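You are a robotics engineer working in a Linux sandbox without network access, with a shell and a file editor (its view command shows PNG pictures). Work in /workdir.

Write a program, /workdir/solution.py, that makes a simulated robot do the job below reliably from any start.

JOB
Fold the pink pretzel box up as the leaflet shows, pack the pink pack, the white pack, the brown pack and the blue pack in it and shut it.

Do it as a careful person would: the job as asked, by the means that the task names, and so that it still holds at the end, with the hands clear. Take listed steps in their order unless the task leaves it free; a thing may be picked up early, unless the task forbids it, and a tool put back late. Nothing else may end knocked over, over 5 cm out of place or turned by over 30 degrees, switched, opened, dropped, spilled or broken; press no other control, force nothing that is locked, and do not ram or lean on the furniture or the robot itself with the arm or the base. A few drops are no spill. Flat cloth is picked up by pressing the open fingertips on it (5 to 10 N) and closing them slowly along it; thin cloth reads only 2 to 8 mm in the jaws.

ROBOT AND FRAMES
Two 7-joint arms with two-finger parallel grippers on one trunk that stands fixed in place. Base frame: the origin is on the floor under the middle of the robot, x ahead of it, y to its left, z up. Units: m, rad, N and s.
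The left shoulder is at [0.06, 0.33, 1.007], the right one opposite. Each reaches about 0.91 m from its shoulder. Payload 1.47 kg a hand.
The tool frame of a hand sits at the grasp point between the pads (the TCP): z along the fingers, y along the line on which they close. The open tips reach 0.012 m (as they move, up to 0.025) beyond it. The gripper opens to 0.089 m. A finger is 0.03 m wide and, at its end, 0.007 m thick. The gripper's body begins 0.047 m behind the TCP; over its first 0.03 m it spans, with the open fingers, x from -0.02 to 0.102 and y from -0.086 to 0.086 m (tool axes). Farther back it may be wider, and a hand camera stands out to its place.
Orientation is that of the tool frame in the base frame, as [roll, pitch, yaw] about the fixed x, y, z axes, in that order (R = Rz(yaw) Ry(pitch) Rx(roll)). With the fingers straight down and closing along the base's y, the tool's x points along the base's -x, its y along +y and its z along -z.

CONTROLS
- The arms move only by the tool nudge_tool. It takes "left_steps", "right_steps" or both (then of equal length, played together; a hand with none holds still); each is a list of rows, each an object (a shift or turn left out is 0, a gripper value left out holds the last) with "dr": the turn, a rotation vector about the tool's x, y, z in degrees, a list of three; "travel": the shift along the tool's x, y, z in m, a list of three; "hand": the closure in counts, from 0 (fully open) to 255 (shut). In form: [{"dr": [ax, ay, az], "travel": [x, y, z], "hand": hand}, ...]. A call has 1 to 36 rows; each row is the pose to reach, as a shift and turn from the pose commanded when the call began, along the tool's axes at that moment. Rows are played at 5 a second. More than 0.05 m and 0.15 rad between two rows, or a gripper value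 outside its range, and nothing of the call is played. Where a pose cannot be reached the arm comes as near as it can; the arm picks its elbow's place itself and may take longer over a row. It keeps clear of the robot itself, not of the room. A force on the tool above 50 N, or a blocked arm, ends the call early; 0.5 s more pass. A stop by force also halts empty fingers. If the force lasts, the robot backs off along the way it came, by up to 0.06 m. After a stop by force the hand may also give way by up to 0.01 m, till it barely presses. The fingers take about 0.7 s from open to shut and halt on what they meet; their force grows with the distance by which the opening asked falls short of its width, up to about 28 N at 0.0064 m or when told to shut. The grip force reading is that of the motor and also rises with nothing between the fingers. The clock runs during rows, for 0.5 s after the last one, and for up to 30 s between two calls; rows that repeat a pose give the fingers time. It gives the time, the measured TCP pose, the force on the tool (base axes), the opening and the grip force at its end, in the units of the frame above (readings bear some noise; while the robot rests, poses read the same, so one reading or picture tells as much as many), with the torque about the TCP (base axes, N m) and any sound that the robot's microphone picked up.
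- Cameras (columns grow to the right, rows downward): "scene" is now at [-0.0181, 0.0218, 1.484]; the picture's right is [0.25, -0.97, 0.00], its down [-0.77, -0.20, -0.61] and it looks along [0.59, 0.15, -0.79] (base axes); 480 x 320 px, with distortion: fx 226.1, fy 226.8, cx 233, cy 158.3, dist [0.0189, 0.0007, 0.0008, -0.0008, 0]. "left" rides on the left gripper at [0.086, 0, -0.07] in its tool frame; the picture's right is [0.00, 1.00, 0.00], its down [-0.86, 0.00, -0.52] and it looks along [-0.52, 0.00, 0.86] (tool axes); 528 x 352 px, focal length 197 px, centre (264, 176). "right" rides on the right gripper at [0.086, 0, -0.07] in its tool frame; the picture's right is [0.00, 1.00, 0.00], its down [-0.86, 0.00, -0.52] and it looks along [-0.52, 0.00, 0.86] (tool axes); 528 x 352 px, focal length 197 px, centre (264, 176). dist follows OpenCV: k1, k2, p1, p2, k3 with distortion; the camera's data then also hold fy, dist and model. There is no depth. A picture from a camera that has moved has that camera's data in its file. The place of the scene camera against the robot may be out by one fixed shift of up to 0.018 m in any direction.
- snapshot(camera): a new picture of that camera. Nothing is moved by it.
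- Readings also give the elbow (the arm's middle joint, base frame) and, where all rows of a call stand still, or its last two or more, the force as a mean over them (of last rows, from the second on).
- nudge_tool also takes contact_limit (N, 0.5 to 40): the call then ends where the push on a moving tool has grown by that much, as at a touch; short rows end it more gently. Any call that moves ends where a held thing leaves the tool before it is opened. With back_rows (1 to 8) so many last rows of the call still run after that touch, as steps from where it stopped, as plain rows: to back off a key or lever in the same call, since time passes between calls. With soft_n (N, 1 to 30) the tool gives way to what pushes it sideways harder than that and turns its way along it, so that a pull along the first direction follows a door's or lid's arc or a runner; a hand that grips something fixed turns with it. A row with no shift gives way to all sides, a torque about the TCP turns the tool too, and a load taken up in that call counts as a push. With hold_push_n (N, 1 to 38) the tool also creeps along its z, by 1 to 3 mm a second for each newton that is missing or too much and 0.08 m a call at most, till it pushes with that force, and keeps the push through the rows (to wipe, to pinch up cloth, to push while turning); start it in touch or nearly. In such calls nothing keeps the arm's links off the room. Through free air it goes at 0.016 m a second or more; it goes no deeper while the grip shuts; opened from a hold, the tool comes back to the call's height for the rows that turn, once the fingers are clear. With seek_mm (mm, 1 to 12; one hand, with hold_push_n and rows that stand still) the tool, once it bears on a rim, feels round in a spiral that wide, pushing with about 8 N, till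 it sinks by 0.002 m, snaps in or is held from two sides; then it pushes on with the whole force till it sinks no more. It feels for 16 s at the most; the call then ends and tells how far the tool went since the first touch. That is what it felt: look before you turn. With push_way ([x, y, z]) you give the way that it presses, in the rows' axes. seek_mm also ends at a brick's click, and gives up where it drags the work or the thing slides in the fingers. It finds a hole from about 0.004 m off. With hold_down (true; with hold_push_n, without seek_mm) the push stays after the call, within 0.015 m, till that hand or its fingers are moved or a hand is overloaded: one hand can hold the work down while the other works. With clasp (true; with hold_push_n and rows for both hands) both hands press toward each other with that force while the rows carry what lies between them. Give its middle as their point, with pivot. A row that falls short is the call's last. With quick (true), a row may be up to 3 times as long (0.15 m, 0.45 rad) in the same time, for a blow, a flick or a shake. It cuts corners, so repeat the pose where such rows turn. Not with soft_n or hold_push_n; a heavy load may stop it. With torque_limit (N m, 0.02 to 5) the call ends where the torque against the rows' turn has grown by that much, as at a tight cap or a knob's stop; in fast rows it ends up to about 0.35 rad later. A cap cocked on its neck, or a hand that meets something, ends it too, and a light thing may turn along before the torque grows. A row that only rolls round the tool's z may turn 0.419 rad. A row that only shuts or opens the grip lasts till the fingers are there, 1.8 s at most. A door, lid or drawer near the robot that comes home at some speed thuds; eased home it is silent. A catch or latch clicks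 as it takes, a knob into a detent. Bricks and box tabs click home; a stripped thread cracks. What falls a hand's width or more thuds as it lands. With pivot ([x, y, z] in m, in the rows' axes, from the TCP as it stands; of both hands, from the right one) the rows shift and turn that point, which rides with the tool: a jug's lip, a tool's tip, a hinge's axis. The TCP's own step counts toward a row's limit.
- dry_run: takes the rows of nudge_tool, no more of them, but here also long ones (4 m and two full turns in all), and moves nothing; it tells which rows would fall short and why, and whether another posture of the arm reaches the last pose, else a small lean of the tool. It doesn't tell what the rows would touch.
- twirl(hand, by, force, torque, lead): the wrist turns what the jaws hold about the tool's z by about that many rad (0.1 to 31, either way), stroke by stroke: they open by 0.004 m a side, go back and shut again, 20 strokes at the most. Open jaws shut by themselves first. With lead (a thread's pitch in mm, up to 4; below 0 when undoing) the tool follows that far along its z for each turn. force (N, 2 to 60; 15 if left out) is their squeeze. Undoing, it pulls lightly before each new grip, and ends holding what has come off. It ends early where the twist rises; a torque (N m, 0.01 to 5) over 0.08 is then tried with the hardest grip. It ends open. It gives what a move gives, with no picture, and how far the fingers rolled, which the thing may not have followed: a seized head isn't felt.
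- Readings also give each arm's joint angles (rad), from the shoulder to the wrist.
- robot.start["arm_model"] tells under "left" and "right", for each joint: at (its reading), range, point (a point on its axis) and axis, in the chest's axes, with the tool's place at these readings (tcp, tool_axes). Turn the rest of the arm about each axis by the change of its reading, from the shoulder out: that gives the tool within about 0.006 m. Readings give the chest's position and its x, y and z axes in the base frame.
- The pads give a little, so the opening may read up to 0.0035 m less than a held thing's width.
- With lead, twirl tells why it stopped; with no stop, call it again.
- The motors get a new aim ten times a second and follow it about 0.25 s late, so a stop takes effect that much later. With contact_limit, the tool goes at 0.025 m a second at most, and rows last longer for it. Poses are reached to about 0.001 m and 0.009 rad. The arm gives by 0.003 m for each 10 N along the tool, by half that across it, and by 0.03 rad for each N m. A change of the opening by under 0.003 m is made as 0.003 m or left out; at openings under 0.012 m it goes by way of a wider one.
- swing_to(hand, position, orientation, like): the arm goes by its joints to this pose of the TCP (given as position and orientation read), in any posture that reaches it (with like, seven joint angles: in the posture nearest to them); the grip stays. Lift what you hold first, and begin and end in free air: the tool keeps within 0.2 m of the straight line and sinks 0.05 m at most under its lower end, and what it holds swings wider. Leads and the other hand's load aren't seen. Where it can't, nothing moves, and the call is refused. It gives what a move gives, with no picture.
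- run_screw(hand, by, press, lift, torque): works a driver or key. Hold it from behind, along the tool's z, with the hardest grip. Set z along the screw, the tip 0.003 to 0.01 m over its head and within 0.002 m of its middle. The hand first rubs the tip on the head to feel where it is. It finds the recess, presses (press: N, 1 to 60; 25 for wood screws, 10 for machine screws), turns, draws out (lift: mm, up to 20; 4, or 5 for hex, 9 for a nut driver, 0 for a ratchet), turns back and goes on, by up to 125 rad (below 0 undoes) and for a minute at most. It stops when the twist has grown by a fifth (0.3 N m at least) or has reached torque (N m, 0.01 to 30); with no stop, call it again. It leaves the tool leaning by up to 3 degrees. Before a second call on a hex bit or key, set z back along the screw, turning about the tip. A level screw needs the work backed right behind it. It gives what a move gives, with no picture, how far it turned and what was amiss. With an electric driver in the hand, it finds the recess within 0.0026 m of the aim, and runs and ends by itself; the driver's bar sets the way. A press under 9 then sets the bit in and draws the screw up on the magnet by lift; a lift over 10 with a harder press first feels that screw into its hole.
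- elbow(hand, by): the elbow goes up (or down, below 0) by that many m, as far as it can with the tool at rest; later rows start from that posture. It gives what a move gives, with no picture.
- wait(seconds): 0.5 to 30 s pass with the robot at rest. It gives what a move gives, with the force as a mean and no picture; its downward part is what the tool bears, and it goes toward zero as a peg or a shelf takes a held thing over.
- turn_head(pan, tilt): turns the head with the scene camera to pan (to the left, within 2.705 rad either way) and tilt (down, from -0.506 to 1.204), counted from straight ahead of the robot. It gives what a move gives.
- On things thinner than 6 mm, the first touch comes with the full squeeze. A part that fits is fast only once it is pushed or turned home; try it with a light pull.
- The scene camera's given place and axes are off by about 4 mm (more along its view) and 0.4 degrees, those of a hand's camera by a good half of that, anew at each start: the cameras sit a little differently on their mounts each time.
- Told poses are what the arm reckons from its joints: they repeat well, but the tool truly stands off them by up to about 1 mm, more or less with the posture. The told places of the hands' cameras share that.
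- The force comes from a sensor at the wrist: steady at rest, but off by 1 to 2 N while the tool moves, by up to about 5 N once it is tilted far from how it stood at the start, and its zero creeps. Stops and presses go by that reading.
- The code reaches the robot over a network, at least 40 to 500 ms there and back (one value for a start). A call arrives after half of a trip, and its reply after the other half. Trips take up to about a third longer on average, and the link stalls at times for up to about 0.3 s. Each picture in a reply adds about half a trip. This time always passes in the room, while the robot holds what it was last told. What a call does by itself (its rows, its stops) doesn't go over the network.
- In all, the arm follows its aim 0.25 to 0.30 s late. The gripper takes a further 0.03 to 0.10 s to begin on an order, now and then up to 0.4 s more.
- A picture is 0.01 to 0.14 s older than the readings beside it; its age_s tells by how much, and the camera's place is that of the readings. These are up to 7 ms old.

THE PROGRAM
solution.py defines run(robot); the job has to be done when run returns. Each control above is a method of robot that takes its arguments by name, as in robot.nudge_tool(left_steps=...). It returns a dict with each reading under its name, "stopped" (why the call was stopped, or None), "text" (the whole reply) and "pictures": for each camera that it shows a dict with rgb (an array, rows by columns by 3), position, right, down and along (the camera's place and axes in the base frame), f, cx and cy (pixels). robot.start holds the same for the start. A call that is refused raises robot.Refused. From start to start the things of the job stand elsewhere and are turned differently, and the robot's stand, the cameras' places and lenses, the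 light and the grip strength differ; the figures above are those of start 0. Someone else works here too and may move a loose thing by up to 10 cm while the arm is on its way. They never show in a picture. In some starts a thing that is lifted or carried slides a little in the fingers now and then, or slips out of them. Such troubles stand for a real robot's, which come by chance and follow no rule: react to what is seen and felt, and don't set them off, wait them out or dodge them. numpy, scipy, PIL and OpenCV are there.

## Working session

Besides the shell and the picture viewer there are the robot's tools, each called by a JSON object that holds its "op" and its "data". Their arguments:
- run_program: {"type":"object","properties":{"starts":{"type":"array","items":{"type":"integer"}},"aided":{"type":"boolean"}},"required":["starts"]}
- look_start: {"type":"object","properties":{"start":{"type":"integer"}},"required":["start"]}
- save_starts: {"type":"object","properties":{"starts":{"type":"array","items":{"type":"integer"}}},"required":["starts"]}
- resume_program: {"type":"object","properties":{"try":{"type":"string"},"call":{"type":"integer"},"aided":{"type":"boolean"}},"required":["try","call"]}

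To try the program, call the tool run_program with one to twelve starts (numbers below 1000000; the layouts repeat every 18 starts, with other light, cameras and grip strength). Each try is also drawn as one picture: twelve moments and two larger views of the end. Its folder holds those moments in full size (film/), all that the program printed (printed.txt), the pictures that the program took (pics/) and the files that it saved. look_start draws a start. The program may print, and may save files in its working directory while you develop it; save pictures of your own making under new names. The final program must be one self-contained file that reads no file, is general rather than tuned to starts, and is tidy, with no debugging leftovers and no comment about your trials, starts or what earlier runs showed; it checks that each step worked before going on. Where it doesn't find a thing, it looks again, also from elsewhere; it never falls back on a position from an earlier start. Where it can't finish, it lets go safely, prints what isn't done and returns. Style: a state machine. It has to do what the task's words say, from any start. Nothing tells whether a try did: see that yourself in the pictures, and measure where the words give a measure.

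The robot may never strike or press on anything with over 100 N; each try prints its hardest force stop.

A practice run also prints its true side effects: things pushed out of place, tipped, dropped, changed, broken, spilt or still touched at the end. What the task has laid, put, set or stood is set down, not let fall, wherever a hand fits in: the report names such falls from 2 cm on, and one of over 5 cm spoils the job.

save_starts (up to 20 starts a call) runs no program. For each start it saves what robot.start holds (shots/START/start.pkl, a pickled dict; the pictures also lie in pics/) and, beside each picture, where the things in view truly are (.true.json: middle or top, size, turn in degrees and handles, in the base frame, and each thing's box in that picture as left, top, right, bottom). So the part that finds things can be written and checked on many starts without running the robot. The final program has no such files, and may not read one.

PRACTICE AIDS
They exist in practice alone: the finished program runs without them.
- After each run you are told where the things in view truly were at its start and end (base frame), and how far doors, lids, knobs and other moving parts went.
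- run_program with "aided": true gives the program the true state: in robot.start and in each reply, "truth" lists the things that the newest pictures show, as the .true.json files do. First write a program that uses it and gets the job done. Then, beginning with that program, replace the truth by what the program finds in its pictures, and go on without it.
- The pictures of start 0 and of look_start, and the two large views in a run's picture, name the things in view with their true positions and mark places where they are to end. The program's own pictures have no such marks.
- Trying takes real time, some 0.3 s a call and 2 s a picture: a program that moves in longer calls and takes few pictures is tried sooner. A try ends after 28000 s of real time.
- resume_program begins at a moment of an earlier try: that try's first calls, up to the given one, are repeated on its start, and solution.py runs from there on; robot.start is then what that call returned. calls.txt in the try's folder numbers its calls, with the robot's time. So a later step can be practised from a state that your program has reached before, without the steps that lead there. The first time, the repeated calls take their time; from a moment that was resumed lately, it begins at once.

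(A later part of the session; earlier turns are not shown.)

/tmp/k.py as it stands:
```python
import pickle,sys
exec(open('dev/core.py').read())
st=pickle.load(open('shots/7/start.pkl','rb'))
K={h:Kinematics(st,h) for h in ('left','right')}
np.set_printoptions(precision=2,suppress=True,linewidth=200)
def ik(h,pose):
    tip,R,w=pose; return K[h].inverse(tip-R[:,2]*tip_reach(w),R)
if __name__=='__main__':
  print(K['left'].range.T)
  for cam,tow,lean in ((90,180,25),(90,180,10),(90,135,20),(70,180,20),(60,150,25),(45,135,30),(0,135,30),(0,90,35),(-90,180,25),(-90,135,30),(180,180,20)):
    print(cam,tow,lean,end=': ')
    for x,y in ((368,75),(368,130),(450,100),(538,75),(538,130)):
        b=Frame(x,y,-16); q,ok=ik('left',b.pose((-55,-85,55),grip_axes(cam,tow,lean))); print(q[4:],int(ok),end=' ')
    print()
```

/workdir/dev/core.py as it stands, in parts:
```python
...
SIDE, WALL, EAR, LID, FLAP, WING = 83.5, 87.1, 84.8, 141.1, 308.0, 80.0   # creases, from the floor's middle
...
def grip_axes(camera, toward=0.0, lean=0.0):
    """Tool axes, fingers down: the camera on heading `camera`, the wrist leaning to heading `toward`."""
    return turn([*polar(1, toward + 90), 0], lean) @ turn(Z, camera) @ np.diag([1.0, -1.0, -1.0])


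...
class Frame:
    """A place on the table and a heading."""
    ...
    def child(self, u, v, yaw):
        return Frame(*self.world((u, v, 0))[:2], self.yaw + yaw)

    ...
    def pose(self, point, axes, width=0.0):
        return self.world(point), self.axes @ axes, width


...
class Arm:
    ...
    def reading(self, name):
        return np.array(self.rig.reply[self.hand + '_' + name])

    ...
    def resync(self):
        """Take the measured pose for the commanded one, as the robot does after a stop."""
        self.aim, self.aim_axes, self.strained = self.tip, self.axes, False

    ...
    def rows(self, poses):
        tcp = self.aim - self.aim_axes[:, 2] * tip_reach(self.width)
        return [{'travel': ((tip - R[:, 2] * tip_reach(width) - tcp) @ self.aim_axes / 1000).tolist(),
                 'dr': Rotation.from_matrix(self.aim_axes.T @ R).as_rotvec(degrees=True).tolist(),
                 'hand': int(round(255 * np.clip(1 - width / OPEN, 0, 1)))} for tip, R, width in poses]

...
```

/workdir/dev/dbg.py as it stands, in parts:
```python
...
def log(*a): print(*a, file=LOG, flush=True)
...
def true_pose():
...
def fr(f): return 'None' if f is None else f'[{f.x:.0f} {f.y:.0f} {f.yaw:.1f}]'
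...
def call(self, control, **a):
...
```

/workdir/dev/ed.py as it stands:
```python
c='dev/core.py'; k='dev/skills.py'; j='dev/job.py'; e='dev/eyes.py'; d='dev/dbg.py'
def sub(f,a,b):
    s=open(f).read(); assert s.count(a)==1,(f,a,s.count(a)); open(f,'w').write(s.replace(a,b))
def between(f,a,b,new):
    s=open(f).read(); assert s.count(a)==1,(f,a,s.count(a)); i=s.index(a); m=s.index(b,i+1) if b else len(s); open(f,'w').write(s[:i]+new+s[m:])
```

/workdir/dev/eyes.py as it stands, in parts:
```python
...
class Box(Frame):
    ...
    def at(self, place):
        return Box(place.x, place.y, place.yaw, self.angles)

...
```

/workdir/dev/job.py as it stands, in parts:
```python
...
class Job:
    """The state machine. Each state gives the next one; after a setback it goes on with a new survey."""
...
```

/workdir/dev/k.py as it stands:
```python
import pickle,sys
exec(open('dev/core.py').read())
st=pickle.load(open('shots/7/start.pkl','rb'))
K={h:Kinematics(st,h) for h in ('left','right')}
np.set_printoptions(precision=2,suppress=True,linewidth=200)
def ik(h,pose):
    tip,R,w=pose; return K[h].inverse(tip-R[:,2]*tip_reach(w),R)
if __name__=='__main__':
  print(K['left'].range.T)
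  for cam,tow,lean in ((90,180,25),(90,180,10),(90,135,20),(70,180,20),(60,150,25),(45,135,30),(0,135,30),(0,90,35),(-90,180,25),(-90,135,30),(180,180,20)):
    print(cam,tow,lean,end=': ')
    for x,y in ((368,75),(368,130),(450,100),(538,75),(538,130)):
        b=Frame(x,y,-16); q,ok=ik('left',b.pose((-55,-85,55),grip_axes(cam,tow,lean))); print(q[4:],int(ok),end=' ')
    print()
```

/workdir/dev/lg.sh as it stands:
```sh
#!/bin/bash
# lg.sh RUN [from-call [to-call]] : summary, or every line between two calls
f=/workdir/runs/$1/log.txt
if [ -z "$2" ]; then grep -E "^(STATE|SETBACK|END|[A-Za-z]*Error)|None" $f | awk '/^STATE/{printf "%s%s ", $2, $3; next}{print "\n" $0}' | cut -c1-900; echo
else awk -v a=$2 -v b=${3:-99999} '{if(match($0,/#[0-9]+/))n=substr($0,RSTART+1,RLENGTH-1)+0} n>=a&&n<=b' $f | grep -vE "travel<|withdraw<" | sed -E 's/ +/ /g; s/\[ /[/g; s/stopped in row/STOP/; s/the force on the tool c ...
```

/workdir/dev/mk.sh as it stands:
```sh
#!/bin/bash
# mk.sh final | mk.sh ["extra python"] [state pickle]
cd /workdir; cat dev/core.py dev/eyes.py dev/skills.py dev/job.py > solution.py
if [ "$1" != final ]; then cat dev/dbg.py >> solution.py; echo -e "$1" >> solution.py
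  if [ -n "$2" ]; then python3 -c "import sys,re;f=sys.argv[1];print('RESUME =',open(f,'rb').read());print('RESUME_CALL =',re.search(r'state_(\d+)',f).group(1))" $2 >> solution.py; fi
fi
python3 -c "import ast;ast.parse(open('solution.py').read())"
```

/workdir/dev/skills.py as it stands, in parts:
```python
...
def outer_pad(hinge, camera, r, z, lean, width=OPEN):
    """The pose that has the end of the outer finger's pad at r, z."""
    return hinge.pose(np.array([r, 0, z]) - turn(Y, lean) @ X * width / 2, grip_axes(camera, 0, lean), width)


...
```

{"op": "run_program", "data": {"starts": [0,1,3,5], "aided": true}}

```text
start 0: the program ran to its end; ended at 836 s after 451 calls; force stops 0; side effects: none; picture: runs/060_start0/film.png
truly, at the start (base frame, m): pink pretzel box middle [0.529, 0.304, 0.741], turned -11.0 degrees; pink pack middle [0.572, 0.051, 0.75], turned -117.0 degrees; pink pretzel box inside top [0.529, 0.305, 0.742], turned -11.0 degrees; white pack middle [0.582, -0.062, 0.75], turned 173.0 degrees; brown pack middle [0.721, 0.142, 0.75], turned 111.0 degrees; blue pack middle [0.457, -0.044, 0.75], turned -59.0 degrees; pink pretzel box left side middle [0.42, 0.324, 0.741], turned to -0.0 degrees (shut 90.0, open 0.0); pink pretzel box left front ear middle [0.4, 0.212, 0.741], turned to -0.0 degrees (shut 90.0, open 0.0); pink pretzel box left back ear middle [0.442, 0.436, 0.741], turned to 0.0 degrees (shut 90.0, open 0.0); pink pretzel box front wall middle [0.508, 0.191, 0.741], turned to -0.0 degrees (shut 90.0, open 0.0); pink pretzel box back wall middle [0.55, 0.416, 0.741], turned to -0.0 degrees (shut 90.0, open 0.0); pink pretzel box wall top middle [0.503, 0.163, 0.741], turned to -0.0 degrees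 (shut 90.0, open 0.0); pink pretzel box inner wall middle [0.498, 0.134, 0.741], turned to -0.0 degrees (shut 90.0, open 0.0); pink pretzel box right side middle [0.638, 0.284, 0.741], turned to -0.0 degrees (shut 90.0, open 0.0); pink pretzel box left lid wing middle [0.471, 0.547, 0.741], turned to 0.0 degrees (shut 90.0, open 0.0); pink pretzel box right front ear middle [0.617, 0.172, 0.741], turned to -0.0 degrees (shut 90.0, open 0.0)
truly, at the end (base frame, m): pink pretzel box middle [0.52, 0.123, 0.741], turned -7.0 degrees; pink pack middle [0.62, -0.425, 0.75], turned 180.0 degrees; pink pretzel box inside top [0.52, 0.125, 0.742], turned -7.0 degrees; white pack middle [0.476, -0.427, 0.75], turned 179.0 degrees; brown pack middle [0.49, -0.565, 0.75], turned 90.0 degrees; blue pack middle [0.445, -0.215, 0.75], turned -91.0 degrees; pink pretzel box inner wall middle [0.508, 0.024, 0.799], turned to 63.8 degrees (shut 90.0, open 0.0); pink pretzel box wall top middle [0.505, 0.001, 0.784], turned to 39.4 degrees (shut 90.0, open 0.0); pink pretzel box left front ear middle [0.447, 0.044, 0.774], turned to 84.0 degrees (shut 90.0, open 0.0); pink pretzel box front wall middle [0.507, 0.019, 0.761], turned to 48.3 degrees (shut 90.0, open 0.0); pink pretzel box lid flap middle [0.56, 0.452, 0.741], turned to 0.7 degrees (shut 90.0, open 0.0); pink pretzel box left side middle [0.43, 0.134, 0.767], turned to 74.8 degrees (shut 90.0, open 0.0); pink pretzel box lid middle [0.547, 0.346, 0.741], turned to 0.0 degrees (shut 90.0, open 0.0); pink pretzel box right lid wing middle [0.648, 0.338, 0.741], turned to 0.4 degrees (shut 90.0, open 0.0); pink pretzel box left lid wing middle [0.447, 0.363, 0.741], turned to 0.9 degrees (shut 90.0, open 0.0); pink pretzel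 box right side middle [0.61, 0.112, 0.767], turned to 74.8 degrees (shut 90.0, open 0.0)
truly, parts that move: pink pretzel box left side turns from 90 (shut) to 0 (open) degrees: -0 at the start, -0 to 143.5 on the way, 74.8 at the end; pink pretzel box left front ear turns from 90 (shut) to 0 (open) degrees: -0 at the start, -9.7 to 163.5 on the way, 84 at the end; pink pretzel box left back ear turns from 90 (shut) to 0 (open) degrees: 0 at the start, -9.7 to 166.4 on the way, 82.9 at the end; pink pretzel box front wall turns from 90 (shut) to 0 (open) degrees: -0 at the start, -0 to 96.5 on the way, 48.3 at the end; pink pretzel box back wall turns from 90 (shut) to 0 (open) degrees: -0 at the start, -0.3 to 4.1 on the way, -0 at the end; pink pretzel box wall top turns from 90 (shut) to 0 (open) degrees: -0 at the start, -0 to 72.3 on the way, 39.4 at the end; pink pretzel box inner wall turns from 90 (shut) to 0 (open) degrees: -0 at the start, -0 to 108.1 on the way, 63.8 at the end; pink pretzel box right side turns from 90 (shut) to 0 (open) degrees: -0 at the start, -0 to 143 on the way, 74.8 at the end
clear: the pink pack is not where it was
lock_front: the left arm fell short
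align: the box would not come to its station
ABORT align the box would not come to its station
Not done: the inner wall is not in its slots, the back wall is not up, the wings and the flap are not in, not every pack is in the box, the lid is not shut.

start 1: the program ran to its end; ended at 909 s after 543 calls; force stops 0; side effects: none; picture: runs/060_start1/film.png
truly, at the start (base frame, m): pink pretzel box middle [0.543, 0.095, 0.741], turned 38.0 degrees; pink pack middle [0.421, -0.138, 0.75], turned -95.0 degrees; pink pretzel box inside top [0.542, 0.095, 0.742], turned 38.0 degrees; white pack middle [0.395, -0.265, 0.75], turned -103.0 degrees; brown pack middle [0.649, -0.163, 0.75], turned 68.0 degrees; blue pack middle [0.591, -0.254, 0.75], turned 101.0 degrees; pink pretzel box left back ear middle [0.386, 0.116, 0.741], turned to 0.0 degrees (shut 90.0, open 0.0); pink pretzel box left side middle [0.456, 0.027, 0.741], turned to -0.0 degrees (shut 90.0, open 0.0); pink pretzel box back wall middle [0.473, 0.185, 0.741], turned to -0.0 degrees (shut 90.0, open 0.0); pink pretzel box left lid wing middle [0.322, 0.212, 0.741], turned to 0.0 degrees (shut 90.0, open 0.0); pink pretzel box left front ear middle [0.526, -0.063, 0.741], turned to -0.0 degrees (shut 90.0, open 0.0); pink pretzel box lid middle [0.405, 0.272, 0.741], turned to 0.0 degrees (shut 90.0, open 0.0); pink pretzel box front wall middle [0.613, 0.004, 0.741], turned to -0.0 degrees (shut 90.0, open 0.0); pink pretzel box right back ear middle [0.56, 0.252, 0.741], turned to 0.0 degrees (shut 90.0, open 0.0); pink pretzel box right side middle [0.63, 0.163, 0.741], turned to -0.0 degrees (shut 90.0, open 0.0); pink pretzel box wall top middle [0.631, -0.019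, 0.741], turned to -0.0 degrees (shut 90.0, open 0.0)
truly, at the end (base frame, m): pink pretzel box middle [0.43, 0.022, 0.741], turned 18.0 degrees; pink pack middle [0.348, -0.446, 0.75], turned -92.0 degrees; pink pretzel box inside top [0.429, 0.023, 0.742], turned 18.0 degrees; white pack middle [0.395, -0.265, 0.75], turned -103.0 degrees; blue pack middle [0.591, -0.254, 0.75], turned 101.0 degrees; pink pretzel box lid flap middle [0.334, 0.316, 0.766], turned to 84.8 degrees (shut 90.0, open 0.0); pink pretzel box right lid wing middle [0.435, 0.263, 0.764], turned to 90.2 degrees (shut 90.0, open 0.0); pink pretzel box lid middle [0.36, 0.235, 0.742], turned to 0.7 degrees (shut 90.0, open 0.0); white tray middle [0.51, -0.44, 0.75], turned -90.0 degrees; pink pretzel box left lid wing middle [0.283, 0.214, 0.764], turned to 89.5 degrees (shut 90.0, open 0.0); pink pretzel box back wall middle [0.394, 0.13, 0.741], turned to -0.0 degrees (shut 90.0, open 0.0); pink pretzel box right back ear middle [0.457, 0.115, 0.768], turned to 98.3 degrees (shut 90.0, open 0.0); pink pretzel box right side middle [0.509, 0.047, 0.768], turned to 89.8 degrees (shut 90.0, open 0.0); pink pretzel box left side middle [0.35, -0.004, 0.768], turned to 89.3 degrees (shut 90.0, open 0.0); pink pretzel box wall top middle [0.456, -0.059, 0.795], turned to 82.0 degrees (shut 90.0, open 0.0); pink pretzel box inner wall middle [0.455, -0.057, 0.769], turned to 97.2 degrees (shut 90.0, open 0.0)
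truly, parts that move: pink pretzel box left back ear turns from 90 (shut) to 0 (open) degrees: 0 at the start, -11 to 172 on the way, 99.1 at the end; pink pretzel box left side turns from 90 (shut) to 0 (open) degrees: -0 at the start, -0.3 to 144.1 on the way, 89.3 at the end; pink pretzel box back wall turns from 90 (shut) to 0 (open) degrees: -0 at the start, -2.6 to 90.6 on the way, -0 at the end; pink pretzel box left lid wing turns from 90 (shut) to 0 (open) degrees: 0 at the start, -0.2 to 172 on the way, 89.5 at the end; pink pretzel box left front ear turns from 90 (shut) to 0 (open) degrees: -0 at the start, -11.1 to 164.6 on the way, 89.6 at the end; pink pretzel box lid turns from 90 (shut) to 0 (open) degrees: 0 at the start, 0 to 22.3 on the way, 0.7 at the end; pink pretzel box front wall turns from 90 (shut) to 0 (open) degrees: -0 at the start, -0.1 to 96.5 on the way, 89.5 at the end; pink pretzel box right back ear turns from 90 (shut) to 0 (open) degrees: 0 at the start, -9.6 to 172 on the way, 98.3 at the end
raise_back: the left arm fell short
raise_back: the left arm fell short
raise_back: the left arm fell short
ABORT fill the pink pack is not where it was
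Not done: not every pack is in the box, the lid is not shut.

start 3: the program ran to its end; ended at 406 s after 230 calls; force stops 0; side effects: none; picture: runs/060_start3/film.png
truly, at the start (base frame, m): pink pretzel box middle [0.634, 0.12, 0.741], turned -27.0 degrees; pink pack middle [0.531, -0.15, 0.75], turned -164.0 degrees; pink pretzel box inside top [0.634, 0.121, 0.742], turned -27.0 degrees; white pack middle [0.539, -0.263, 0.75], turned -175.0 degrees; brown pack middle [0.728, -0.155, 0.75], turned -79.0 degrees; blue pack middle [0.699, -0.234, 0.75], turned -96.0 degrees; pink pretzel box left front ear middle [0.484, 0.068, 0.741], turned to -0.0 degrees (shut 90.0, open 0.0); pink pretzel box left side middle [0.535, 0.17, 0.741], turned to -0.0 degrees (shut 90.0, open 0.0); white tray middle [0.66, -0.44, 0.75], turned -90.0 degrees; pink pretzel box front wall middle [0.582, 0.018, 0.741], turned to -0.0 degrees (shut 90.0, open 0.0); pink pretzel box wall top middle [0.569, -0.008, 0.741], turned to -0.0 degrees (shut 90.0, open 0.0); pink pretzel box inner wall middle [0.556, -0.034, 0.741], turned to -0.0 degrees (shut 90.0, open 0.0); pink pretzel box left back ear middle [0.587, 0.271, 0.741], turned to 0.0 degrees (shut 90.0, open 0.0); pink pretzel box back wall middle [0.685, 0.222, 0.741], turned to -0.0 degrees (shut 90.0, open 0.0); pink pretzel box right front ear middle [0.681, -0.032, 0.741], turned to -0.0 degrees (shut 90.0, open 0.0); pink pretzel box right side middle [0.732, 0.07, 0.741], turned to -0.0 degrees (shut 90.0, open 0.0)
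truly, at the end (base frame, m): pink pretzel box middle [0.311, -0.347, 0.066], turned -165.0 degrees; pink pack middle [0.494, -0.4, 0.75], turned 91.0 degrees; pink pretzel box inside top [0.311, -0.346, 0.065], turned -165.0 degrees; white pack middle [0.539, -0.263, 0.75], turned -175.0 degrees; brown pack middle [0.728, -0.155, 0.75], turned -79.0 degrees; blue pack middle [0.699, -0.234, 0.75], turned -96.0 degrees; green snack cup middle [0.535, 0.655, 0.759], turned -90.0 degrees; white tray middle [0.66, -0.44, 0.75], turned -90.0 degrees; small fountain tier middle [0.675, 0.57, 0.753], turned -90.0 degrees; fountain auger middle [0.78, 0.52, 0.815], turned -90.0 degrees
truly, parts that move: pink pretzel box left front ear turns from 90 (shut) to 0 (open) degrees: -0 at the start, -10 to 165.4 on the way, 89.8 at the end; pink pretzel box left side turns from 90 (shut) to 0 (open) degrees: -0 at the start, -0 to 143.7 on the way, 88.4 at the end; pink pretzel box front wall turns from 90 (shut) to 0 (open) degrees: -0 at the start, -0 to 97.2 on the way, 90.2 at the end; pink pretzel box wall top turns from 90 (shut) to 0 (open) degrees: -0 at the start, -0 to 71.1 on the way, 60.5 at the end; pink pretzel box inner wall turns from 90 (shut) to 0 (open) degrees: -0 at the start, -0 to 119.3 on the way, 119.3 at the end; pink pretzel box left back ear turns from 90 (shut) to 0 (open) degrees: 0 at the start, -9.9 to 166.2 on the way, 83.9 at the end; pink pretzel box back wall turns from 90 (shut) to 0 (open) degrees: -0 at the start, -3.7 to 2.3 on the way, -2.9 at the end; pink pretzel box right front ear turns from 90 (shut) to 0 (open) degrees: -0 at the start, -8.5 to 162.8 on the way, 89.8 at the end
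lock_front: the left arm fell short
survey: the box or a pack was not found
survey: the box or a pack was not found
ABORT survey the box or a pack was not found
Not done: the inner wall is not in its slots, the back wall is not up, the wings and the flap are not in, not every pack is in the box, the lid is not shut.

start 5: the program ran to its end; ended at 436 s after 282 calls; force stops 0; side effects: none; picture: runs/060_start5/film.png
truly, at the start (base frame, m): pink pretzel box middle [0.558, 0.169, 0.741], turned -6.0 degrees; pink pack middle [0.46, -0.017, 0.752], turned 82.0 degrees; pink pretzel box inside top [0.558, 0.17, 0.742], turned -6.0 degrees; white pack middle [0.556, -0.144, 0.75], turned -37.0 degrees; brown pack middle [0.683, -0.051, 0.75], turned -103.0 degrees; blue pack middle [0.785, -0.077, 0.75], turned -50.0 degrees; pink pretzel box left side middle [0.448, 0.181, 0.741], turned to 0.0 degrees (shut 90.0, open 0.0); pink pretzel box left front ear middle [0.436, 0.067, 0.741], turned to 0.0 degrees (shut 90.0, open 0.0); pink pretzel box left back ear middle [0.46, 0.293, 0.741], turned to 0.0 degrees (shut 90.0, open 0.0); pink pretzel box inner wall middle [0.54, -0.002, 0.741], turned to -0.0 degrees (shut 90.0, open 0.0); white tray middle [0.61, -0.34, 0.75], turned -90.0 degrees; pink pretzel box front wall middle [0.546, 0.056, 0.741], turned to -0.0 degrees (shut 90.0, open 0.0); pink pretzel box wall top middle [0.543, 0.026, 0.741], turned to -0.0 degrees (shut 90.0, open 0.0); pink pretzel box back wall middle [0.569, 0.283, 0.741], turned to 0.0 degrees (shut 90.0, open 0.0); pink pretzel box right side middle [0.668, 0.158, 0.741], turned to -0.0 degrees (shut 90.0, open 0.0); pink pretzel box left lid wing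 middle [0.48, 0.407, 0.741], turned to 0.0 degrees (shut 90.0, open 0.0)
truly, at the end (base frame, m): pink pretzel box middle [0.247, -0.382, 0.067], turned -107.0 degrees; pink pack middle [0.449, -0.215, 0.75], turned 90.0 degrees; white pack middle [0.645, -0.53, 0.75], turned -1.0 degrees; brown pack middle [0.547, -0.19, 0.75], turned -91.0 degrees; blue pack middle [0.475, -0.515, 0.75], turned -50.0 degrees; white tray middle [0.61, -0.34, 0.75], turned -90.0 degrees; box leaflet middle [0.928, 0.222, 0.873], turned -81.0 degrees; fountain auger middle [0.73, 0.62, 0.815], turned -90.0 degrees
truly, parts that move: pink pretzel box left side turns from 90 (shut) to 0 (open) degrees: 0 at the start, 0 to 144.7 on the way, 88.4 at the end; pink pretzel box left front ear turns from 90 (shut) to 0 (open) degrees: 0 at the start, -11.9 to 162.9 on the way, 89.7 at the end; pink pretzel box left back ear turns from 90 (shut) to 0 (open) degrees: 0 at the start, -11.9 to 164 on the way, 81.9 at the end; pink pretzel box inner wall turns from 90 (shut) to 0 (open) degrees: -0 at the start, -0 to 118.5 on the way, 118.5 at the end; pink pretzel box front wall turns from 90 (shut) to 0 (open) degrees: -0 at the start, -0 to 96.5 on the way, 90.2 at the end; pink pretzel box wall top turns from 90 (shut) to 0 (open) degrees: -0 at the start, -0.1 to 71 on the way, 61.3 at the end; pink pretzel box back wall turns from 90 (shut) to 0 (open) degrees: 0 at the start, -3.1 to 2.4 on the way, -3.1 at the end; pink pretzel box right side turns from 90 (shut) to 0 (open) degrees: -0 at the start, -0 to 144.2 on the way, 88.4 at the end
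lock_front: the left arm fell short
survey: the box or a pack was not found
survey: the box or a pack was not found
ABORT align the left arm fell short
Not done: the inner wall is not in its slots, the back wall is not up, the wings and the flap are not in, not every pack is in the box, the lid is not shut.
```

```bash
cd /workdir; for r in $(ls runs | tail -4); do echo == $r; dev/lg.sh $r; done
```

```text
== 060_start0
survey#0 clear#13 clear#25 
  PACK 8 guess [572 51 -26.0] seen None true [591 28 -26.0]

SETBACK clear the pink pack is not where it was
survey#35 clear#41 clear#53 clear#67 clear#80 clear#93 align#93 fold_sides#126 fold_ears#155 raise_front#198 lock_front#206 
SETBACK lock_front the left arm fell short
survey#250 clear#257 align#257 
SETBACK align the box would not come to its station
survey#353 clear#359 align#359 
SETBACK align the box would not come to its station

END 834.9 ['lock_front', 'raise_back', 'fold_wings', 'fill', 'shut']

== 060_start1
survey#0 clear#18 clear#30 clear#43 align#43 fold_sides#106 fold_ears#146 raise_front#207 lock_front#215 align#266 raise_back#278 
SETBACK raise_back the left arm fell short
survey#316 clear#327 align#327 raise_back#329 
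SETBACK raise_back the left arm fell short
survey#367 clear#378 align#378 raise_back#380 
SETBACK raise_back the left arm fell short
survey#418 clear#429 align#429 raise_back#431 fold_wings#475 fill#535 
  PACK 86 guess [344 -385 -2.0] seen None true [347 -418 -3.0]

SETBACK fill the pink pack is not where it was

END 908.5 ['fill', 'shut']

== 060_start3
survey#0 clear#13 clear#25 align#25 fold_sides#44 fold_ears#84 raise_front#127 lock_front#135 
SETBACK lock_front the left arm fell short
survey#179 
  FIT [27, 28] None [] err  [488 -146 0.6] 

  FIT [27, 28] None [] err  [488 -146 0.6] 

  FIT [29, 30] None [] err  [628 -87 0.4] 

  FIT [29, 30] None [] err  [628 -87 0.4] 

  FIT [31, 32] None [] err  [418 -266 0.0] 

  FIT [31, 32] None [] err  [418 -266 0.0] 

SETBACK survey the box or a pack was not found
survey#199 
  FIT [33, 34] None [] err  [491 -147 0.2] 

  FIT [33, 34] None [] err  [491 -147 0.2] 

  FIT [35, 36] None [] err  [631 -87 0.1] 

  FIT [35, 36] None [] err  [631 -87 0.1] 

  FIT [37, 38] None [] err  [421 -266 -0.0] 

  FIT [37, 38] None [] err  [421 -266 -0.0] 

SETBACK survey the box or a pack was not found
survey#217 
  FIT [39, 40] None [] err  [311 -347 -166.0] 

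  FIT [39, 40] None [] err  [311 -347 -166.0] 

  FIT [41, 42] None [] err  [311 -347 -165.0] 

  FIT [41, 42] None [] err  [311 -347 -165.0] 

  FIT [43, 44] None [] err  [311 -347 -165.0] 

  FIT [43, 44] None [] err  [311 -347 -165.0] 

SETBACK survey the box or a pack was not found

END 404.5 ['lock_front', 'raise_back', 'fold_wings', 'fill', 'shut']

== 060_start5
survey#0 clear#13 clear#25 clear#38 clear#51 clear#64 align#64 fold_sides#97 fold_ears#126 raise_front#169 lock_front#177 
SETBACK lock_front the left arm fell short
survey#221 
  FIT [33, 34] None [] err  [493 -145 0.1] 

  FIT [33, 34] None [] err  [493 -145 0.1] 

  FIT [35, 36] None [] err  [633 -86 0.4] 

  FIT [35, 36] None [] err  [633 -86 0.4] 

  FIT [37, 38] None [] err  [425 -266 -0.0] 

  FIT [37, 38] None [] err  [425 -266 -0.0] 

SETBACK survey the box or a pack was not found
survey#241 
  FIT [39, 40] None [] err  [494 -146 0.6] 

  FIT [39, 40] None [] err  [494 -146 0.6] 

  FIT [41, 42] None [] err  [634 -86 0.3] 

  FIT [41, 42] None [] err  [634 -86 0.3] 

  FIT [43, 44] None [] err  [424 -266 -0.0] 

  FIT [43, 44] None [] err  [424 -266 -0.0] 

SETBACK survey the box or a pack was not found
survey#259 
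  FIT [45, 46] None [] err  [248 -382 -107.0] 

  FIT [45, 46] None [] err  [248 -382 -107.0] 

  FIT [47, 48] None [] err  [248 -382 -107.0] 
clear#268 clear#280 align#280 
SETBACK align the left arm fell short

END 435.7 ['lock_front', 'raise_back', 'fold_wings', 'fill', 'shut']
```

```bash
cd /workdir && dev/lg.sh 060_start3 169 181; grep -E "^#(17[0-9]) " runs/060_start3/texts.txt | cut -c1-420; dev/lg.sh 060_start0 240 250;  grep -E "^#(24[3-5]) " runs/060_start0/texts.txt | cut -c1-420; dev/lg.sh 060_start1 296 316; grep -E "^#(31[0-2]) " runs/060_start1/texts.txt | cut -c1-420
```

```text
 #169 t313 r roll_inner_wall<lock_front [35.7 -84.7 20.4] F[0. -3.4 2.4] w7.2 wt=71 iw=108 fw=90 
 #170 t314 r roll_inner_wall<lock_front [35.8 -85.1 19.9] F[-0.6 -4.6 4.3] w6.5 
 #173 t319 l press_tabs<lock_front [-59.4 59.1 111.4] F[0. 0. -0.1] w0.0 
 #174 t321 l press_tabs<lock_front [-55.5 -61. 78.5] F[0.3 -0. -0.1] w0.0 
SETBACK lock_front the left arm fell short
 #175 t323 r open_up<let_go [35.1 -84.4 18.5] F[0.1 -0.2 -0.1] w16.3 iw=104 wt=62 ns=88 fs=88 
STATE survey #179 t330
 #181 t333 l survey<g [-94.8 184.9 285. ] F[0.3 -0.2 -0.3] w0.0 
#170 nudge_tool 
#171 nudge_tool 
#172 nudge_tool 
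#173 nudge_tool 
#174 nudge_tool 
#175 nudge_tool 
#176 nudge_tool 
#177 nudge_tool 
#178 nudge_tool 
#179 nudge_tool 
 #240 t453 r roll_inner_wall<lock_front [34.6 -83.9 19.4] F[-1. 2.5 0.2] w6.5 wt=72 iw=108 fw=90 
 #241 t454 r roll_inner_wall<lock_front [34.7 -84. 18.9] F[-1.2 2.5 1.3] w6.5 
 #244 t460 l press_tabs<lock_front [-59.4 59.8 112.3] F[0.3 -0.1 0. ] w0.0 
 #245 t462 l press_tabs<lock_front [-55. -66.5 77.8] F[0. 0.3 -0.1] w0.0 
SETBACK lock_front the left arm fell short
 #246 t464 r open_up<let_go [35.2 -84.4 18.3] F[-0.5 0.3 0.3] w16.7 iw=101 wt=63 fs=88 ns=88 
STATE survey #250 t472
#243 nudge_tool 
#244 nudge_tool 
#245 nudge_tool 
 #297 t497 r release_front_wall<raise_back [-0.2 -84.9 25.3] F[0.1 -0.3 0. ] w29.5 wt=86 
 #298 t499 r release_front_wall<raise_back [0. -84.8 109.6] F[0. -0.3 -0.1] w29.5 
 FIT [41] [435 23 18.0] [128, 128] err [0.8 1.1] 0.1 fbe=90 nbe=91(90) 
 #300 t501 r pin<raise_back [39.8 -10.3 110.4] F[-0.1 -0.2 0. ] w29.5 
 FIT [42] [435 23 18.1] [128, 128] err [0.9 0.9] 0.1 fbe=90(90) nbe=92(90) 
 #303 t503 r apply<pin [40.1 -10.9 70.5] F[0.1 -0.3 0.2] w0.0 
 #304 t507 r lower<apply [39.5 -9.8 7. ] F[-0.1 0.3 -0.1] w0.0 
 #305 t509 r press<settle_on [42.6 -9.4 2.2] F[-5.8 -2.2 14.8] w0.0 
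 #306 t510 r settle_on<apply [38.8 -11. 2.1] F[3.8 1.5 10.4] w0.0 
 #307 t512 r press<settle_on [38.9 -10.9 1.8] F[-6.3 -2.6 29.5] w0.0 
 #308 t513 r settle_on<apply [38.9 -11. 1.7] F[1.8 1.3 24.7] w0.0 
 #309 t515 r press<settle_on [38.8 -10.9 1.6] F[-1.3 -0. 30.5] w0.0 
 FIT [43] [433 22 17.9] [128, 128] err [0.9 0.8] 0.1 fbe=90(90) nbe=94(90) 
 #311 t516 l scoop<raise_back_wall [-60. 321.4 109.9] F[0.1 0.4 0. ] w52.8 
SETBACK raise_back the left arm fell short
STATE survey #316 t524
#310 snapshot taken
#311 swing_to 
#312 nudge_tool 
```

```bash
cd /workdir && python3 - <<'EOF'
exec(open('dev/ed.py').read())
sub(d,"""r'(left|right|chest|head)[_ ]\\w+.*:|time_s'""","""r'(left|right)_|chest|head|time_s|\\w+ joints allow'""")
EOF
grep FIT runs/060_start3/log.txt | sed -n '/lock/,$p' | head -0; dev/lg.sh 060_start3 160 168 | grep FIT; ls runs/060_start3/*.pkl
cat > /tmp/x.py <<'EOF'
def lock_front(self):
    L, R = self.left, self.right; R.width = 0; L.width = 0; R.resync(); L.resync()
    box = self.box = self.box.at(true_pose()); print(fr(box))
    def dry(tag):
        for u, cam, tow, lean in ((-55,65,185,18),(-65,65,185,18),(-65,65,165,15),(-55,45,100,35),(-65,45,100,35),(-65,45,110,30),(-65,30,90,25),(-65,60,110,40),(-65,45,120,45),(-65,45,90,45)):
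            over = lambda v, z: box.pose((u, v, z), grip_axes(cam, tow, lean))
            t = self.rig.robot.dry_run(left_steps=L.rows([over(60, 100), over(0, 90), over(-85, 74), over(-85, 45)]))['text']
            print(tag, u, cam, tow, lean, t[:150].replace('\n', ' '))
    dry('R0')
Job.lock_front = lock_front
EOF
dev/mk.sh "$(cat /tmp/x.py)" runs/060_start3/state_135_lock_front.pkl
```

```text
 FIT [26] [536 86 -17.4] [94, 94] err [-0.6 1.9] 0.1 fw=47 wt=-1(1) fs=74(92) fbe=85(84) ffe=91 ns=92(92) nbe=83(85) nfe=86 
runs/060_start3/shots.pkl
runs/060_start3/state_0_survey.pkl
runs/060_start3/state_127_raise_front.pkl
runs/060_start3/state_135_lock_front.pkl
runs/060_start3/state_13_clear.pkl
runs/060_start3/state_179_survey.pkl
runs/060_start3/state_199_survey.pkl
runs/060_start3/state_217_survey.pkl
runs/060_start3/state_25_align.pkl
runs/060_start3/state_25_clear.pkl
runs/060_start3/state_44_fold_sides.pkl
runs/060_start3/state_84_fold_ears.pklTraceback (most recent call last):
  File "<string>", line 1, in <module>
    import ast;ast.parse(open('solution.py').read())
               ~~~~~~~~~^^^^^^^^^^^^^^^^^^^^^^^^^^^^
    return compile(source, filename, mode, flags,
                   _feature_version=feature_version, optimize=optimize)
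  File "<unknown>", line 1493
    print(tag, u, cam, tow, lean, t[:150].replace('
                                                  ^
SyntaxError: unterminated string literal (detected at line 1493)
```

{"op": "resume_program", "data": {"try": "060_start3", "call": 173, "aided": true}}

```text
start 3: the program crashed; ended at 326 s after 0 calls; force stops 0; side effects: wb box front is still touched; wb box inner is still touched; picture: runs/061_start3/film.png
truly, at the start (base frame, m): pink pretzel box middle [0.634, 0.12, 0.741], turned -27.0 degrees; pink pack middle [0.531, -0.15, 0.75], turned -164.0 degrees; pink pretzel box inside top [0.634, 0.121, 0.742], turned -27.0 degrees; white pack middle [0.539, -0.263, 0.75], turned -175.0 degrees; brown pack middle [0.728, -0.155, 0.75], turned -79.0 degrees; blue pack middle [0.699, -0.234, 0.75], turned -96.0 degrees; pink pretzel box left front ear middle [0.484, 0.068, 0.741], turned to -0.0 degrees (shut 90.0, open 0.0); pink pretzel box left side middle [0.535, 0.17, 0.741], turned to -0.0 degrees (shut 90.0, open 0.0); white tray middle [0.66, -0.44, 0.75], turned -90.0 degrees; pink pretzel box front wall middle [0.582, 0.018, 0.741], turned to -0.0 degrees (shut 90.0, open 0.0); pink pretzel box wall top middle [0.569, -0.008, 0.741], turned to -0.0 degrees (shut 90.0, open 0.0); pink pretzel box inner wall middle [0.556, -0.034, 0.741], turned to -0.0 degrees (shut 90.0, open 0.0); pink pretzel box left back ear middle [0.587, 0.271, 0.741], turned to 0.0 degrees (shut 90.0, open 0.0); pink pretzel box back wall middle [0.685, 0.222, 0.741], turned to -0.0 degrees (shut 90.0, open 0.0); pink pretzel box right front ear middle [0.681, -0.032, 0.741], turned to -0.0 degrees (shut 90.0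, open 0.0); pink pretzel box right side middle [0.732, 0.07, 0.741], turned to -0.0 degrees (shut 90.0, open 0.0)
truly, at the end (base frame, m): pink pretzel box middle [0.536, 0.086, 0.741], turned -17.0 degrees; pink pack middle [0.494, -0.4, 0.75], turned 91.0 degrees; pink pretzel box inside top [0.537, 0.087, 0.742], turned -17.0 degrees; white pack middle [0.539, -0.263, 0.75], turned -175.0 degrees; brown pack middle [0.728, -0.155, 0.75], turned -79.0 degrees; blue pack middle [0.699, -0.234, 0.75], turned -96.0 degrees; pink pretzel box right front ear middle [0.563, -0.011, 0.767], turned to 89.6 degrees (shut 90.0, open 0.0); pink pretzel box wall top middle [0.511, 0.005, 0.796], turned to 72.7 degrees (shut 90.0, open 0.0); pink pretzel box inner wall middle [0.512, 0.007, 0.77], turned to 107.6 degrees (shut 90.0, open 0.0); pink pretzel box front wall middle [0.511, 0.003, 0.768], turned to 90.0 degrees (shut 90.0, open 0.0); pink pretzel box left front ear middle [0.46, 0.021, 0.767], turned to 89.6 degrees (shut 90.0, open 0.0); pink pretzel box left side middle [0.457, 0.111, 0.768], turned to 90.8 degrees (shut 90.0, open 0.0); pink pretzel box right side middle [0.616, 0.062, 0.768], turned to 91.2 degrees (shut 90.0, open 0.0); pink pretzel box left back ear middle [0.51, 0.186, 0.767], turned to 84.6 degrees (shut 90.0, open 0.0); pink pretzel box right back ear middle [0.614, 0.154, 0.767], turned to 83.6 degrees (shut 90.0, open 0.0); pink pretzel box back wall middle [0.57, 0.195, 0.741], turned to -0.0 degrees (shut 90.0, open 0.0)
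truly, parts that move: pink pretzel box left front ear turns from 90 (shut) to 0 (open) degrees: -0 at the start, -10.5 to 164.3 on the way, 89.6 at the end; pink pretzel box left side turns from 90 (shut) to 0 (open) degrees: -0 at the start, -0 to 144 on the way, 90.8 at the end; pink pretzel box front wall turns from 90 (shut) to 0 (open) degrees: -0 at the start, -0 to 97.2 on the way, 90 at the end; pink pretzel box wall top turns from 90 (shut) to 0 (open) degrees: -0 at the start, -0 to 72.9 on the way, 72.7 at the end; pink pretzel box inner wall turns from 90 (shut) to 0 (open) degrees: -0 at the start, -0 to 107.6 on the way, 107.6 at the end; pink pretzel box left back ear turns from 90 (shut) to 0 (open) degrees: 0 at the start, -10.5 to 166.2 on the way, 84.6 at the end; pink pretzel box back wall turns from 90 (shut) to 0 (open) degrees: -0 at the start, -0 to 0.1 on the way, -0 at the end; pink pretzel box right front ear turns from 90 (shut) to 0 (open) degrees: -0 at the start, -8.4 to 163.6 on the way, 89.6 at the end
Traceback (most recent call last):
  File "solution.py", line 1493
    print(tag, u, cam, tow, lean, t[:150].replace('
                                                  ^
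SyntaxError: unterminated string literal (detected at line 1493)
```

```bash
cd /workdir && sed -i "s/echo -e \"\$1\"/printf '%s\\\\n' \"\$1\"/" dev/mk.sh && cat dev/mk.sh | sed -n 4p && cat > /tmp/x.py <<'EOF'
def lock_front(self):
    L, R = self.left, self.right; R.width = 0; L.width = 0; R.resync(); L.resync()
    box = self.box = self.box.at(true_pose()); print(fr(box))
    def dry(tag):
        for u, cam, tow, lean in ((-55,65,185,18),(-65,65,185,18),(-65,65,165,15),(-55,45,100,35),(-65,45,100,35),(-65,45,110,30),(-65,30,90,25),(-65,60,110,40),(-65,45,120,45),(-65,45,90,45)):
            over = lambda v, z: box.pose((u, v, z), grip_axes(cam, tow, lean))
            t = self.rig.robot.dry_run(left_steps=L.rows([over(60, 100), over(0, 90), over(-85, 74), over(-85, 45), over(-100, 45), over(-120, 45)]))['text']
            log(tag, u, cam, tow, lean, t[:260].replace('\n', ' '))
    dry('R0'); log(R.reading('elbow'))
    self.rig.call('elbow', hand='right', by=-0.1); log(R.reading('elbow')*1000); dry('elbow')
Job.lock_front = lock_front
EOF
dev/mk.sh "$(cat /tmp/x.py)" runs/060_start3/state_135_lock_front.pkl
```

```text
if [ "$1" != final ]; then cat dev/dbg.py >> solution.py; printf '%s\n' "$1" >> solution.py
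```

{"op": "resume_program", "data": {"try": "060_start3", "call": 173, "aided": true}}

```text
start 3: the program ran to its end; ended at 333 s after 21 calls; force stops 0; side effects: wb box front is still touched; wb box inner is still touched; picture: runs/062_start3/film.png
truly, at the start (base frame, m): pink pretzel box middle [0.634, 0.12, 0.741], turned -27.0 degrees; pink pack middle [0.531, -0.15, 0.75], turned -164.0 degrees; pink pretzel box inside top [0.634, 0.121, 0.742], turned -27.0 degrees; white pack middle [0.539, -0.263, 0.75], turned -175.0 degrees; brown pack middle [0.728, -0.155, 0.75], turned -79.0 degrees; blue pack middle [0.699, -0.234, 0.75], turned -96.0 degrees; pink pretzel box left front ear middle [0.484, 0.068, 0.741], turned to -0.0 degrees (shut 90.0, open 0.0); pink pretzel box left side middle [0.535, 0.17, 0.741], turned to -0.0 degrees (shut 90.0, open 0.0); white tray middle [0.66, -0.44, 0.75], turned -90.0 degrees; pink pretzel box front wall middle [0.582, 0.018, 0.741], turned to -0.0 degrees (shut 90.0, open 0.0); pink pretzel box wall top middle [0.569, -0.008, 0.741], turned to -0.0 degrees (shut 90.0, open 0.0); pink pretzel box inner wall middle [0.556, -0.034, 0.741], turned to -0.0 degrees (shut 90.0, open 0.0); pink pretzel box left back ear middle [0.587, 0.271, 0.741], turned to 0.0 degrees (shut 90.0, open 0.0); pink pretzel box back wall middle [0.685, 0.222, 0.741], turned to -0.0 degrees (shut 90.0, open 0.0); pink pretzel box right front ear middle [0.681, -0.032, 0.741], turned to -0.0 degrees (shut 90.0, open 0.0); pink pretzel box right side middle [0.732, 0.07, 0.741], turned to -0.0 degrees (shut 90.0, open 0.0)
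truly, at the end (base frame, m): pink pretzel box middle [0.535, 0.088, 0.741], turned -17.0 degrees; pink pack middle [0.494, -0.4, 0.75], turned 91.0 degrees; pink pretzel box inside top [0.535, 0.089, 0.742], turned -17.0 degrees; white pack middle [0.539, -0.263, 0.75], turned -175.0 degrees; brown pack middle [0.728, -0.155, 0.75], turned -79.0 degrees; blue pack middle [0.699, -0.234, 0.75], turned -96.0 degrees; pink pretzel box right front ear middle [0.561, -0.009, 0.767], turned to 89.6 degrees (shut 90.0, open 0.0); pink pretzel box wall top middle [0.51, 0.007, 0.796], turned to 72.5 degrees (shut 90.0, open 0.0); pink pretzel box inner wall middle [0.51, 0.009, 0.77], turned to 107.8 degrees (shut 90.0, open 0.0); pink pretzel box front wall middle [0.509, 0.005, 0.768], turned to 90.0 degrees (shut 90.0, open 0.0); pink pretzel box left side middle [0.455, 0.113, 0.769], turned to 90.7 degrees (shut 90.0, open 0.0); pink pretzel box right side middle [0.614, 0.063, 0.768], turned to 91.0 degrees (shut 90.0, open 0.0); pink pretzel box left back ear middle [0.509, 0.188, 0.768], turned to 84.5 degrees (shut 90.0, open 0.0); pink pretzel box right back ear middle [0.613, 0.156, 0.767], turned to 83.5 degrees (shut 90.0, open 0.0); pink pretzel box back wall middle [0.569, 0.197, 0.741], turned to -0.0 degrees (shut 90.0, open 0.0); pink pretzel box left lid wing middle [0.506, 0.336, 0.742], turned to 0.0 degrees (shut 90.0, open 0.0)
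truly, parts that move: pink pretzel box left front ear turns from 90 (shut) to 0 (open) degrees: -0 at the start, -0 to -0 on the way, -0 at the end; pink pretzel box left side turns from 90 (shut) to 0 (open) degrees: -0 at the start, -0 to 90.8 on the way, 90.7 at the end; pink pretzel box front wall turns from 90 (shut) to 0 (open) degrees: -0 at the start, -0 to 90 on the way, 90 at the end; pink pretzel box wall top turns from 90 (shut) to 0 (open) degrees: -0 at the start, -0 to 72.7 on the way, 72.5 at the end; pink pretzel box inner wall turns from 90 (shut) to 0 (open) degrees: -0 at the start, -0 to 107.8 on the way, 107.8 at the end; pink pretzel box left back ear turns from 90 (shut) to 0 (open) degrees: 0 at the start, 0 to 84.6 on the way, 84.5 at the end; pink pretzel box back wall turns from 90 (shut) to 0 (open) degrees: -0 at the start, -0 to -0 on the way, -0 at the end; pink pretzel box right front ear turns from 90 (shut) to 0 (open) degrees: -0 at the start, -0 to 89.6 on the way, 89.6 at the end
[536 86 -17.1]
Not done: the inner wall is not in its slots, the back wall is not up, the wings and the flap are not in, not every pack is in the box, the lid is not shut.
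```

```bash
cd /workdir && cat runs/$(ls runs | tail -1)/log.txt | cut -c1-290
```

```text
R0 -55 65 185 18 left hand would fall short: row 3, 4, 5, 6 (row 3: the arm would meet the other arm; short by 0.03 m and 0.0 rad; another posture of the arm reaches the last pose)
R0 -65 65 185 18 left hand would fall short: row 3 (row 3: the arm would meet the other arm; short by 0.007 m and 0.0 rad; another posture of the arm reaches the last pose)
R0 -65 65 165 15 left hand would fall short: row 3 (row 3: the arm would meet the other arm; short by 0.013 m and 0.0 rad; another posture of the arm reaches the last pose)
R0 -55 45 100 35 every row is in reach
R0 -65 45 100 35 every row is in reach
R0 -65 45 110 30 every row is in reach
R0 -65 30 90 25 every row is in reach
R0 -65 60 110 40 every row is in reach
R0 -65 45 120 45 every row is in reach
R0 -65 45 90 45 every row is in reach
[ 0.2 -0.2  1.2]
[ 336.8 -367.1 1109.1]
elbow -55 65 185 18 every row is in reach
elbow -65 65 185 18 every row is in reach
elbow -65 65 165 15 every row is in reach
elbow -55 45 100 35 every row is in reach
elbow -65 45 100 35 every row is in reach
elbow -65 45 110 30 every row is in reach
elbow -65 30 90 25 every row is in reach
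elbow -65 60 110 40 every row is in reach
elbow -65 45 120 45 every row is in reach
elbow -65 45 90 45 every row is in reach
END 330.6 ['lock_front', 'raise_back', 'fold_wings', 'fill', 'shut']
```

```bash
cd /workdir && grep -A3 "#311" runs/060_start1/log.txt | head -5; grep -B1 -A12 "scoop<raise_back" runs/060_start1/log.txt | tail -18 | cut -c1-150; cat > /tmp/k2.py <<'EOF'
__name__='x'; exec(open('dev/k.py').read()); exec(open('dev/skills.py').read())
for edge,y in ((298,22),(280,20),(280,-70),(280,140),(350,20)):
    b=Frame(edge+135,y,18); h=b.child(-60,LID,90)
    for z in (110,22,-10):
        p=outer_pad(h,-90,222,z,20); q,ok=ik('left',p); print(edge,y,z,p[0],q,ok)
    p=b.pose((-72,FLAP+22,-17),grip_axes(0,90,35)); print('  shut',p[0],*ik('left',p))
EOF
python3 /tmp/k2.py
```

```text
   #311 t516 l scoop<raise_back_wall [-60.  321.4 109.9] F[0.1 0.4 0. ] w52.8   
   #312 t518 l travel<scoop [-60.5 319.7  55.6] F[0.4 0.3 0. ] w88.8   
SETBACK raise_back the left arm fell short
   #313 t520 r withdraw<<lambda> [ 40.2 -10.7  21.9] F[-0.1  0.3 -0.4] w0.0   
  FIT [73] [430 24 18.3] [128, 128] err [0.6 1. ] 0.2 fbe=90(98) nbe=93(99) 
   #464 t754 l scoop<raise_back_wall [-60.  321.4 110.4] F[0.2 0.3 0. ] w53.5   
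   #465 t757 l travel<scoop [-60.  317.8  28.6] F[0.7 0.8 0.2] w88.8   
   #466 t759 l lower<scoop [-60.7 319.4   4.8] F[-0.8 -0.8 -0.6] w88.8   
   #467 t760 l scoop<raise_back_wall [-60.1 308.3   5.3] F[-0.4 -0.6 -0.5] w88.8   
   #468 t766 l scoop<raise_back_wall [-59.7  96.7 195.6] F[-0.4 -0.6  0.1] w88.8 fl=3  
   #469 t768 l raise_back_wall<raise_back [-60.6 138.4 202.4] F[-0.6 -0.9 -0.4] w7.7   
   #470 t769 l raise_back_wall<raise_back [-60.4 141.3 189.7] F[-2.7 -0.7  0. ] w1.9   
   #471 t772 l raise_back_wall<raise_back [-60.5  44.4 226.8] F[ 1.   1.2 -3.6] w1.9 fl=-16 bw=86  
   #472 t775 l press<raise_back_wall [-60.7  44.4 227.9] F[ 2.   2.  -7.2] w1.9 bw=91  
   #473 t781 l raise_back_wall<raise_back [-59.9 297.3  74.1] F[ 3.8 -3.9 -0.9] w1.9 fl=70 li=12  
   #474 t784 l raise_back_wall<raise_back [-60.5 298.5  71.6] F[ 2.   0.1 -0.3] w49.2 fl=34 li=22  
   #475 t786 l raise_back_wall<raise_back [-60.3 298.8 185.6] F[1.9 0.2 0.1] w49.2   
STATE fold_wings #475 t786
   #476 t789 r withdraw<unpin [ 40.  -10.5  22. ] F[ 0.3  0.1 -0.1] w0.0   
   #477 t790 r withdraw<unpin [ 39.9 -11.3 109.5] F[ 0.3  0.2 -0.1] w0.0   
   #478 t792 r stand_by<unpin [  10.9 -188.1  165.2] F[ 0.2  0.3 -0.1] w0.0   
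   #480 t794 l stand_by<pin [  9.9 289.7 165.2] F[ 2.1 -0.2  0.1] w49.2 bw=3  
298 22 110 [276.65 309.02 865.22] [-0.25 -0.96  0.    3.06  0.4   1.06 -0.14] True
298 22 22 [276.65 309.02 777.22] [-0.13 -0.57  0.    3.16  0.66  0.58 -0.37] False
298 22 -10 [276.65 309.02 745.22] [-0.03 -0.32  0.    3.12  0.98  0.41 -0.64] False
  shut [262.55 313.6  723.  ] [-0.43 -0.13  0.    3.06  1.17  0.67 -1.22] True
280 20 110 [258.65 307.02 865.22] [-0.28 -1.09  0.    3.11  0.38  1.15 -0.13] False
280 20 22 [258.65 307.02 777.22] [-0.15 -0.7   0.    3.23  0.6   0.64 -0.33] False
280 20 -10 [258.65 307.02 745.22] [-0.03 -0.41  0.    3.2   0.94  0.42 -0.59] False
  shut [244.55 311.6  723.  ] [-0.47 -0.18  0.    3.11  1.14  0.67 -1.23] False
280 -70 110 [258.65 217.02 865.22] [ 0.26 -1.13  0.    3.16  0.36  0.95  0.38] False
280 -70 22 [258.65 217.02 777.22] [ 0.44 -0.65  0.    3.25  0.73  0.38  0.09] False
280 -70 -10 [258.65 217.02 745.22] [ 0.6  -0.3   0.    3.13  1.42  0.21 -0.47] False
  shut [244.55 221.6  723.  ] [ 0.19 -0.24  0.    3.17  1.76  0.54 -1.2 ] False
280 140 110 [258.65 427.02 865.22] [-0.77 -0.69  0.    2.9   0.35  1.11 -0.64] True
280 140 22 [258.65 427.02 777.22] [-0.7  -0.37  0.    3.    0.5   0.72 -0.8 ] True
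280 140 -10 [258.65 427.02 745.22] [-0.66 -0.2   0.    2.99  0.64  0.57 -0.93] True
  shut [244.55 431.6  723.  ] [-0.95  0.04  0.    2.84  0.71  0.79 -1.27] True
350 20 110 [328.65 307.02 865.22] [-0.16 -0.66  0.    2.92  0.45  0.88 -0.14] True
350 20 22 [328.65 307.02 777.22] [-0.06 -0.31  0.    2.98  0.76  0.5  -0.43] True
350 20 -10 [328.65 307.02 745.22] [-0.01 -0.13  0.    2.95  1.02  0.39 -0.65] True
  shut [314.55 311.6  723.  ] [-0.32 -0.    0.    2.91  1.24  0.65 -1.17] True
```

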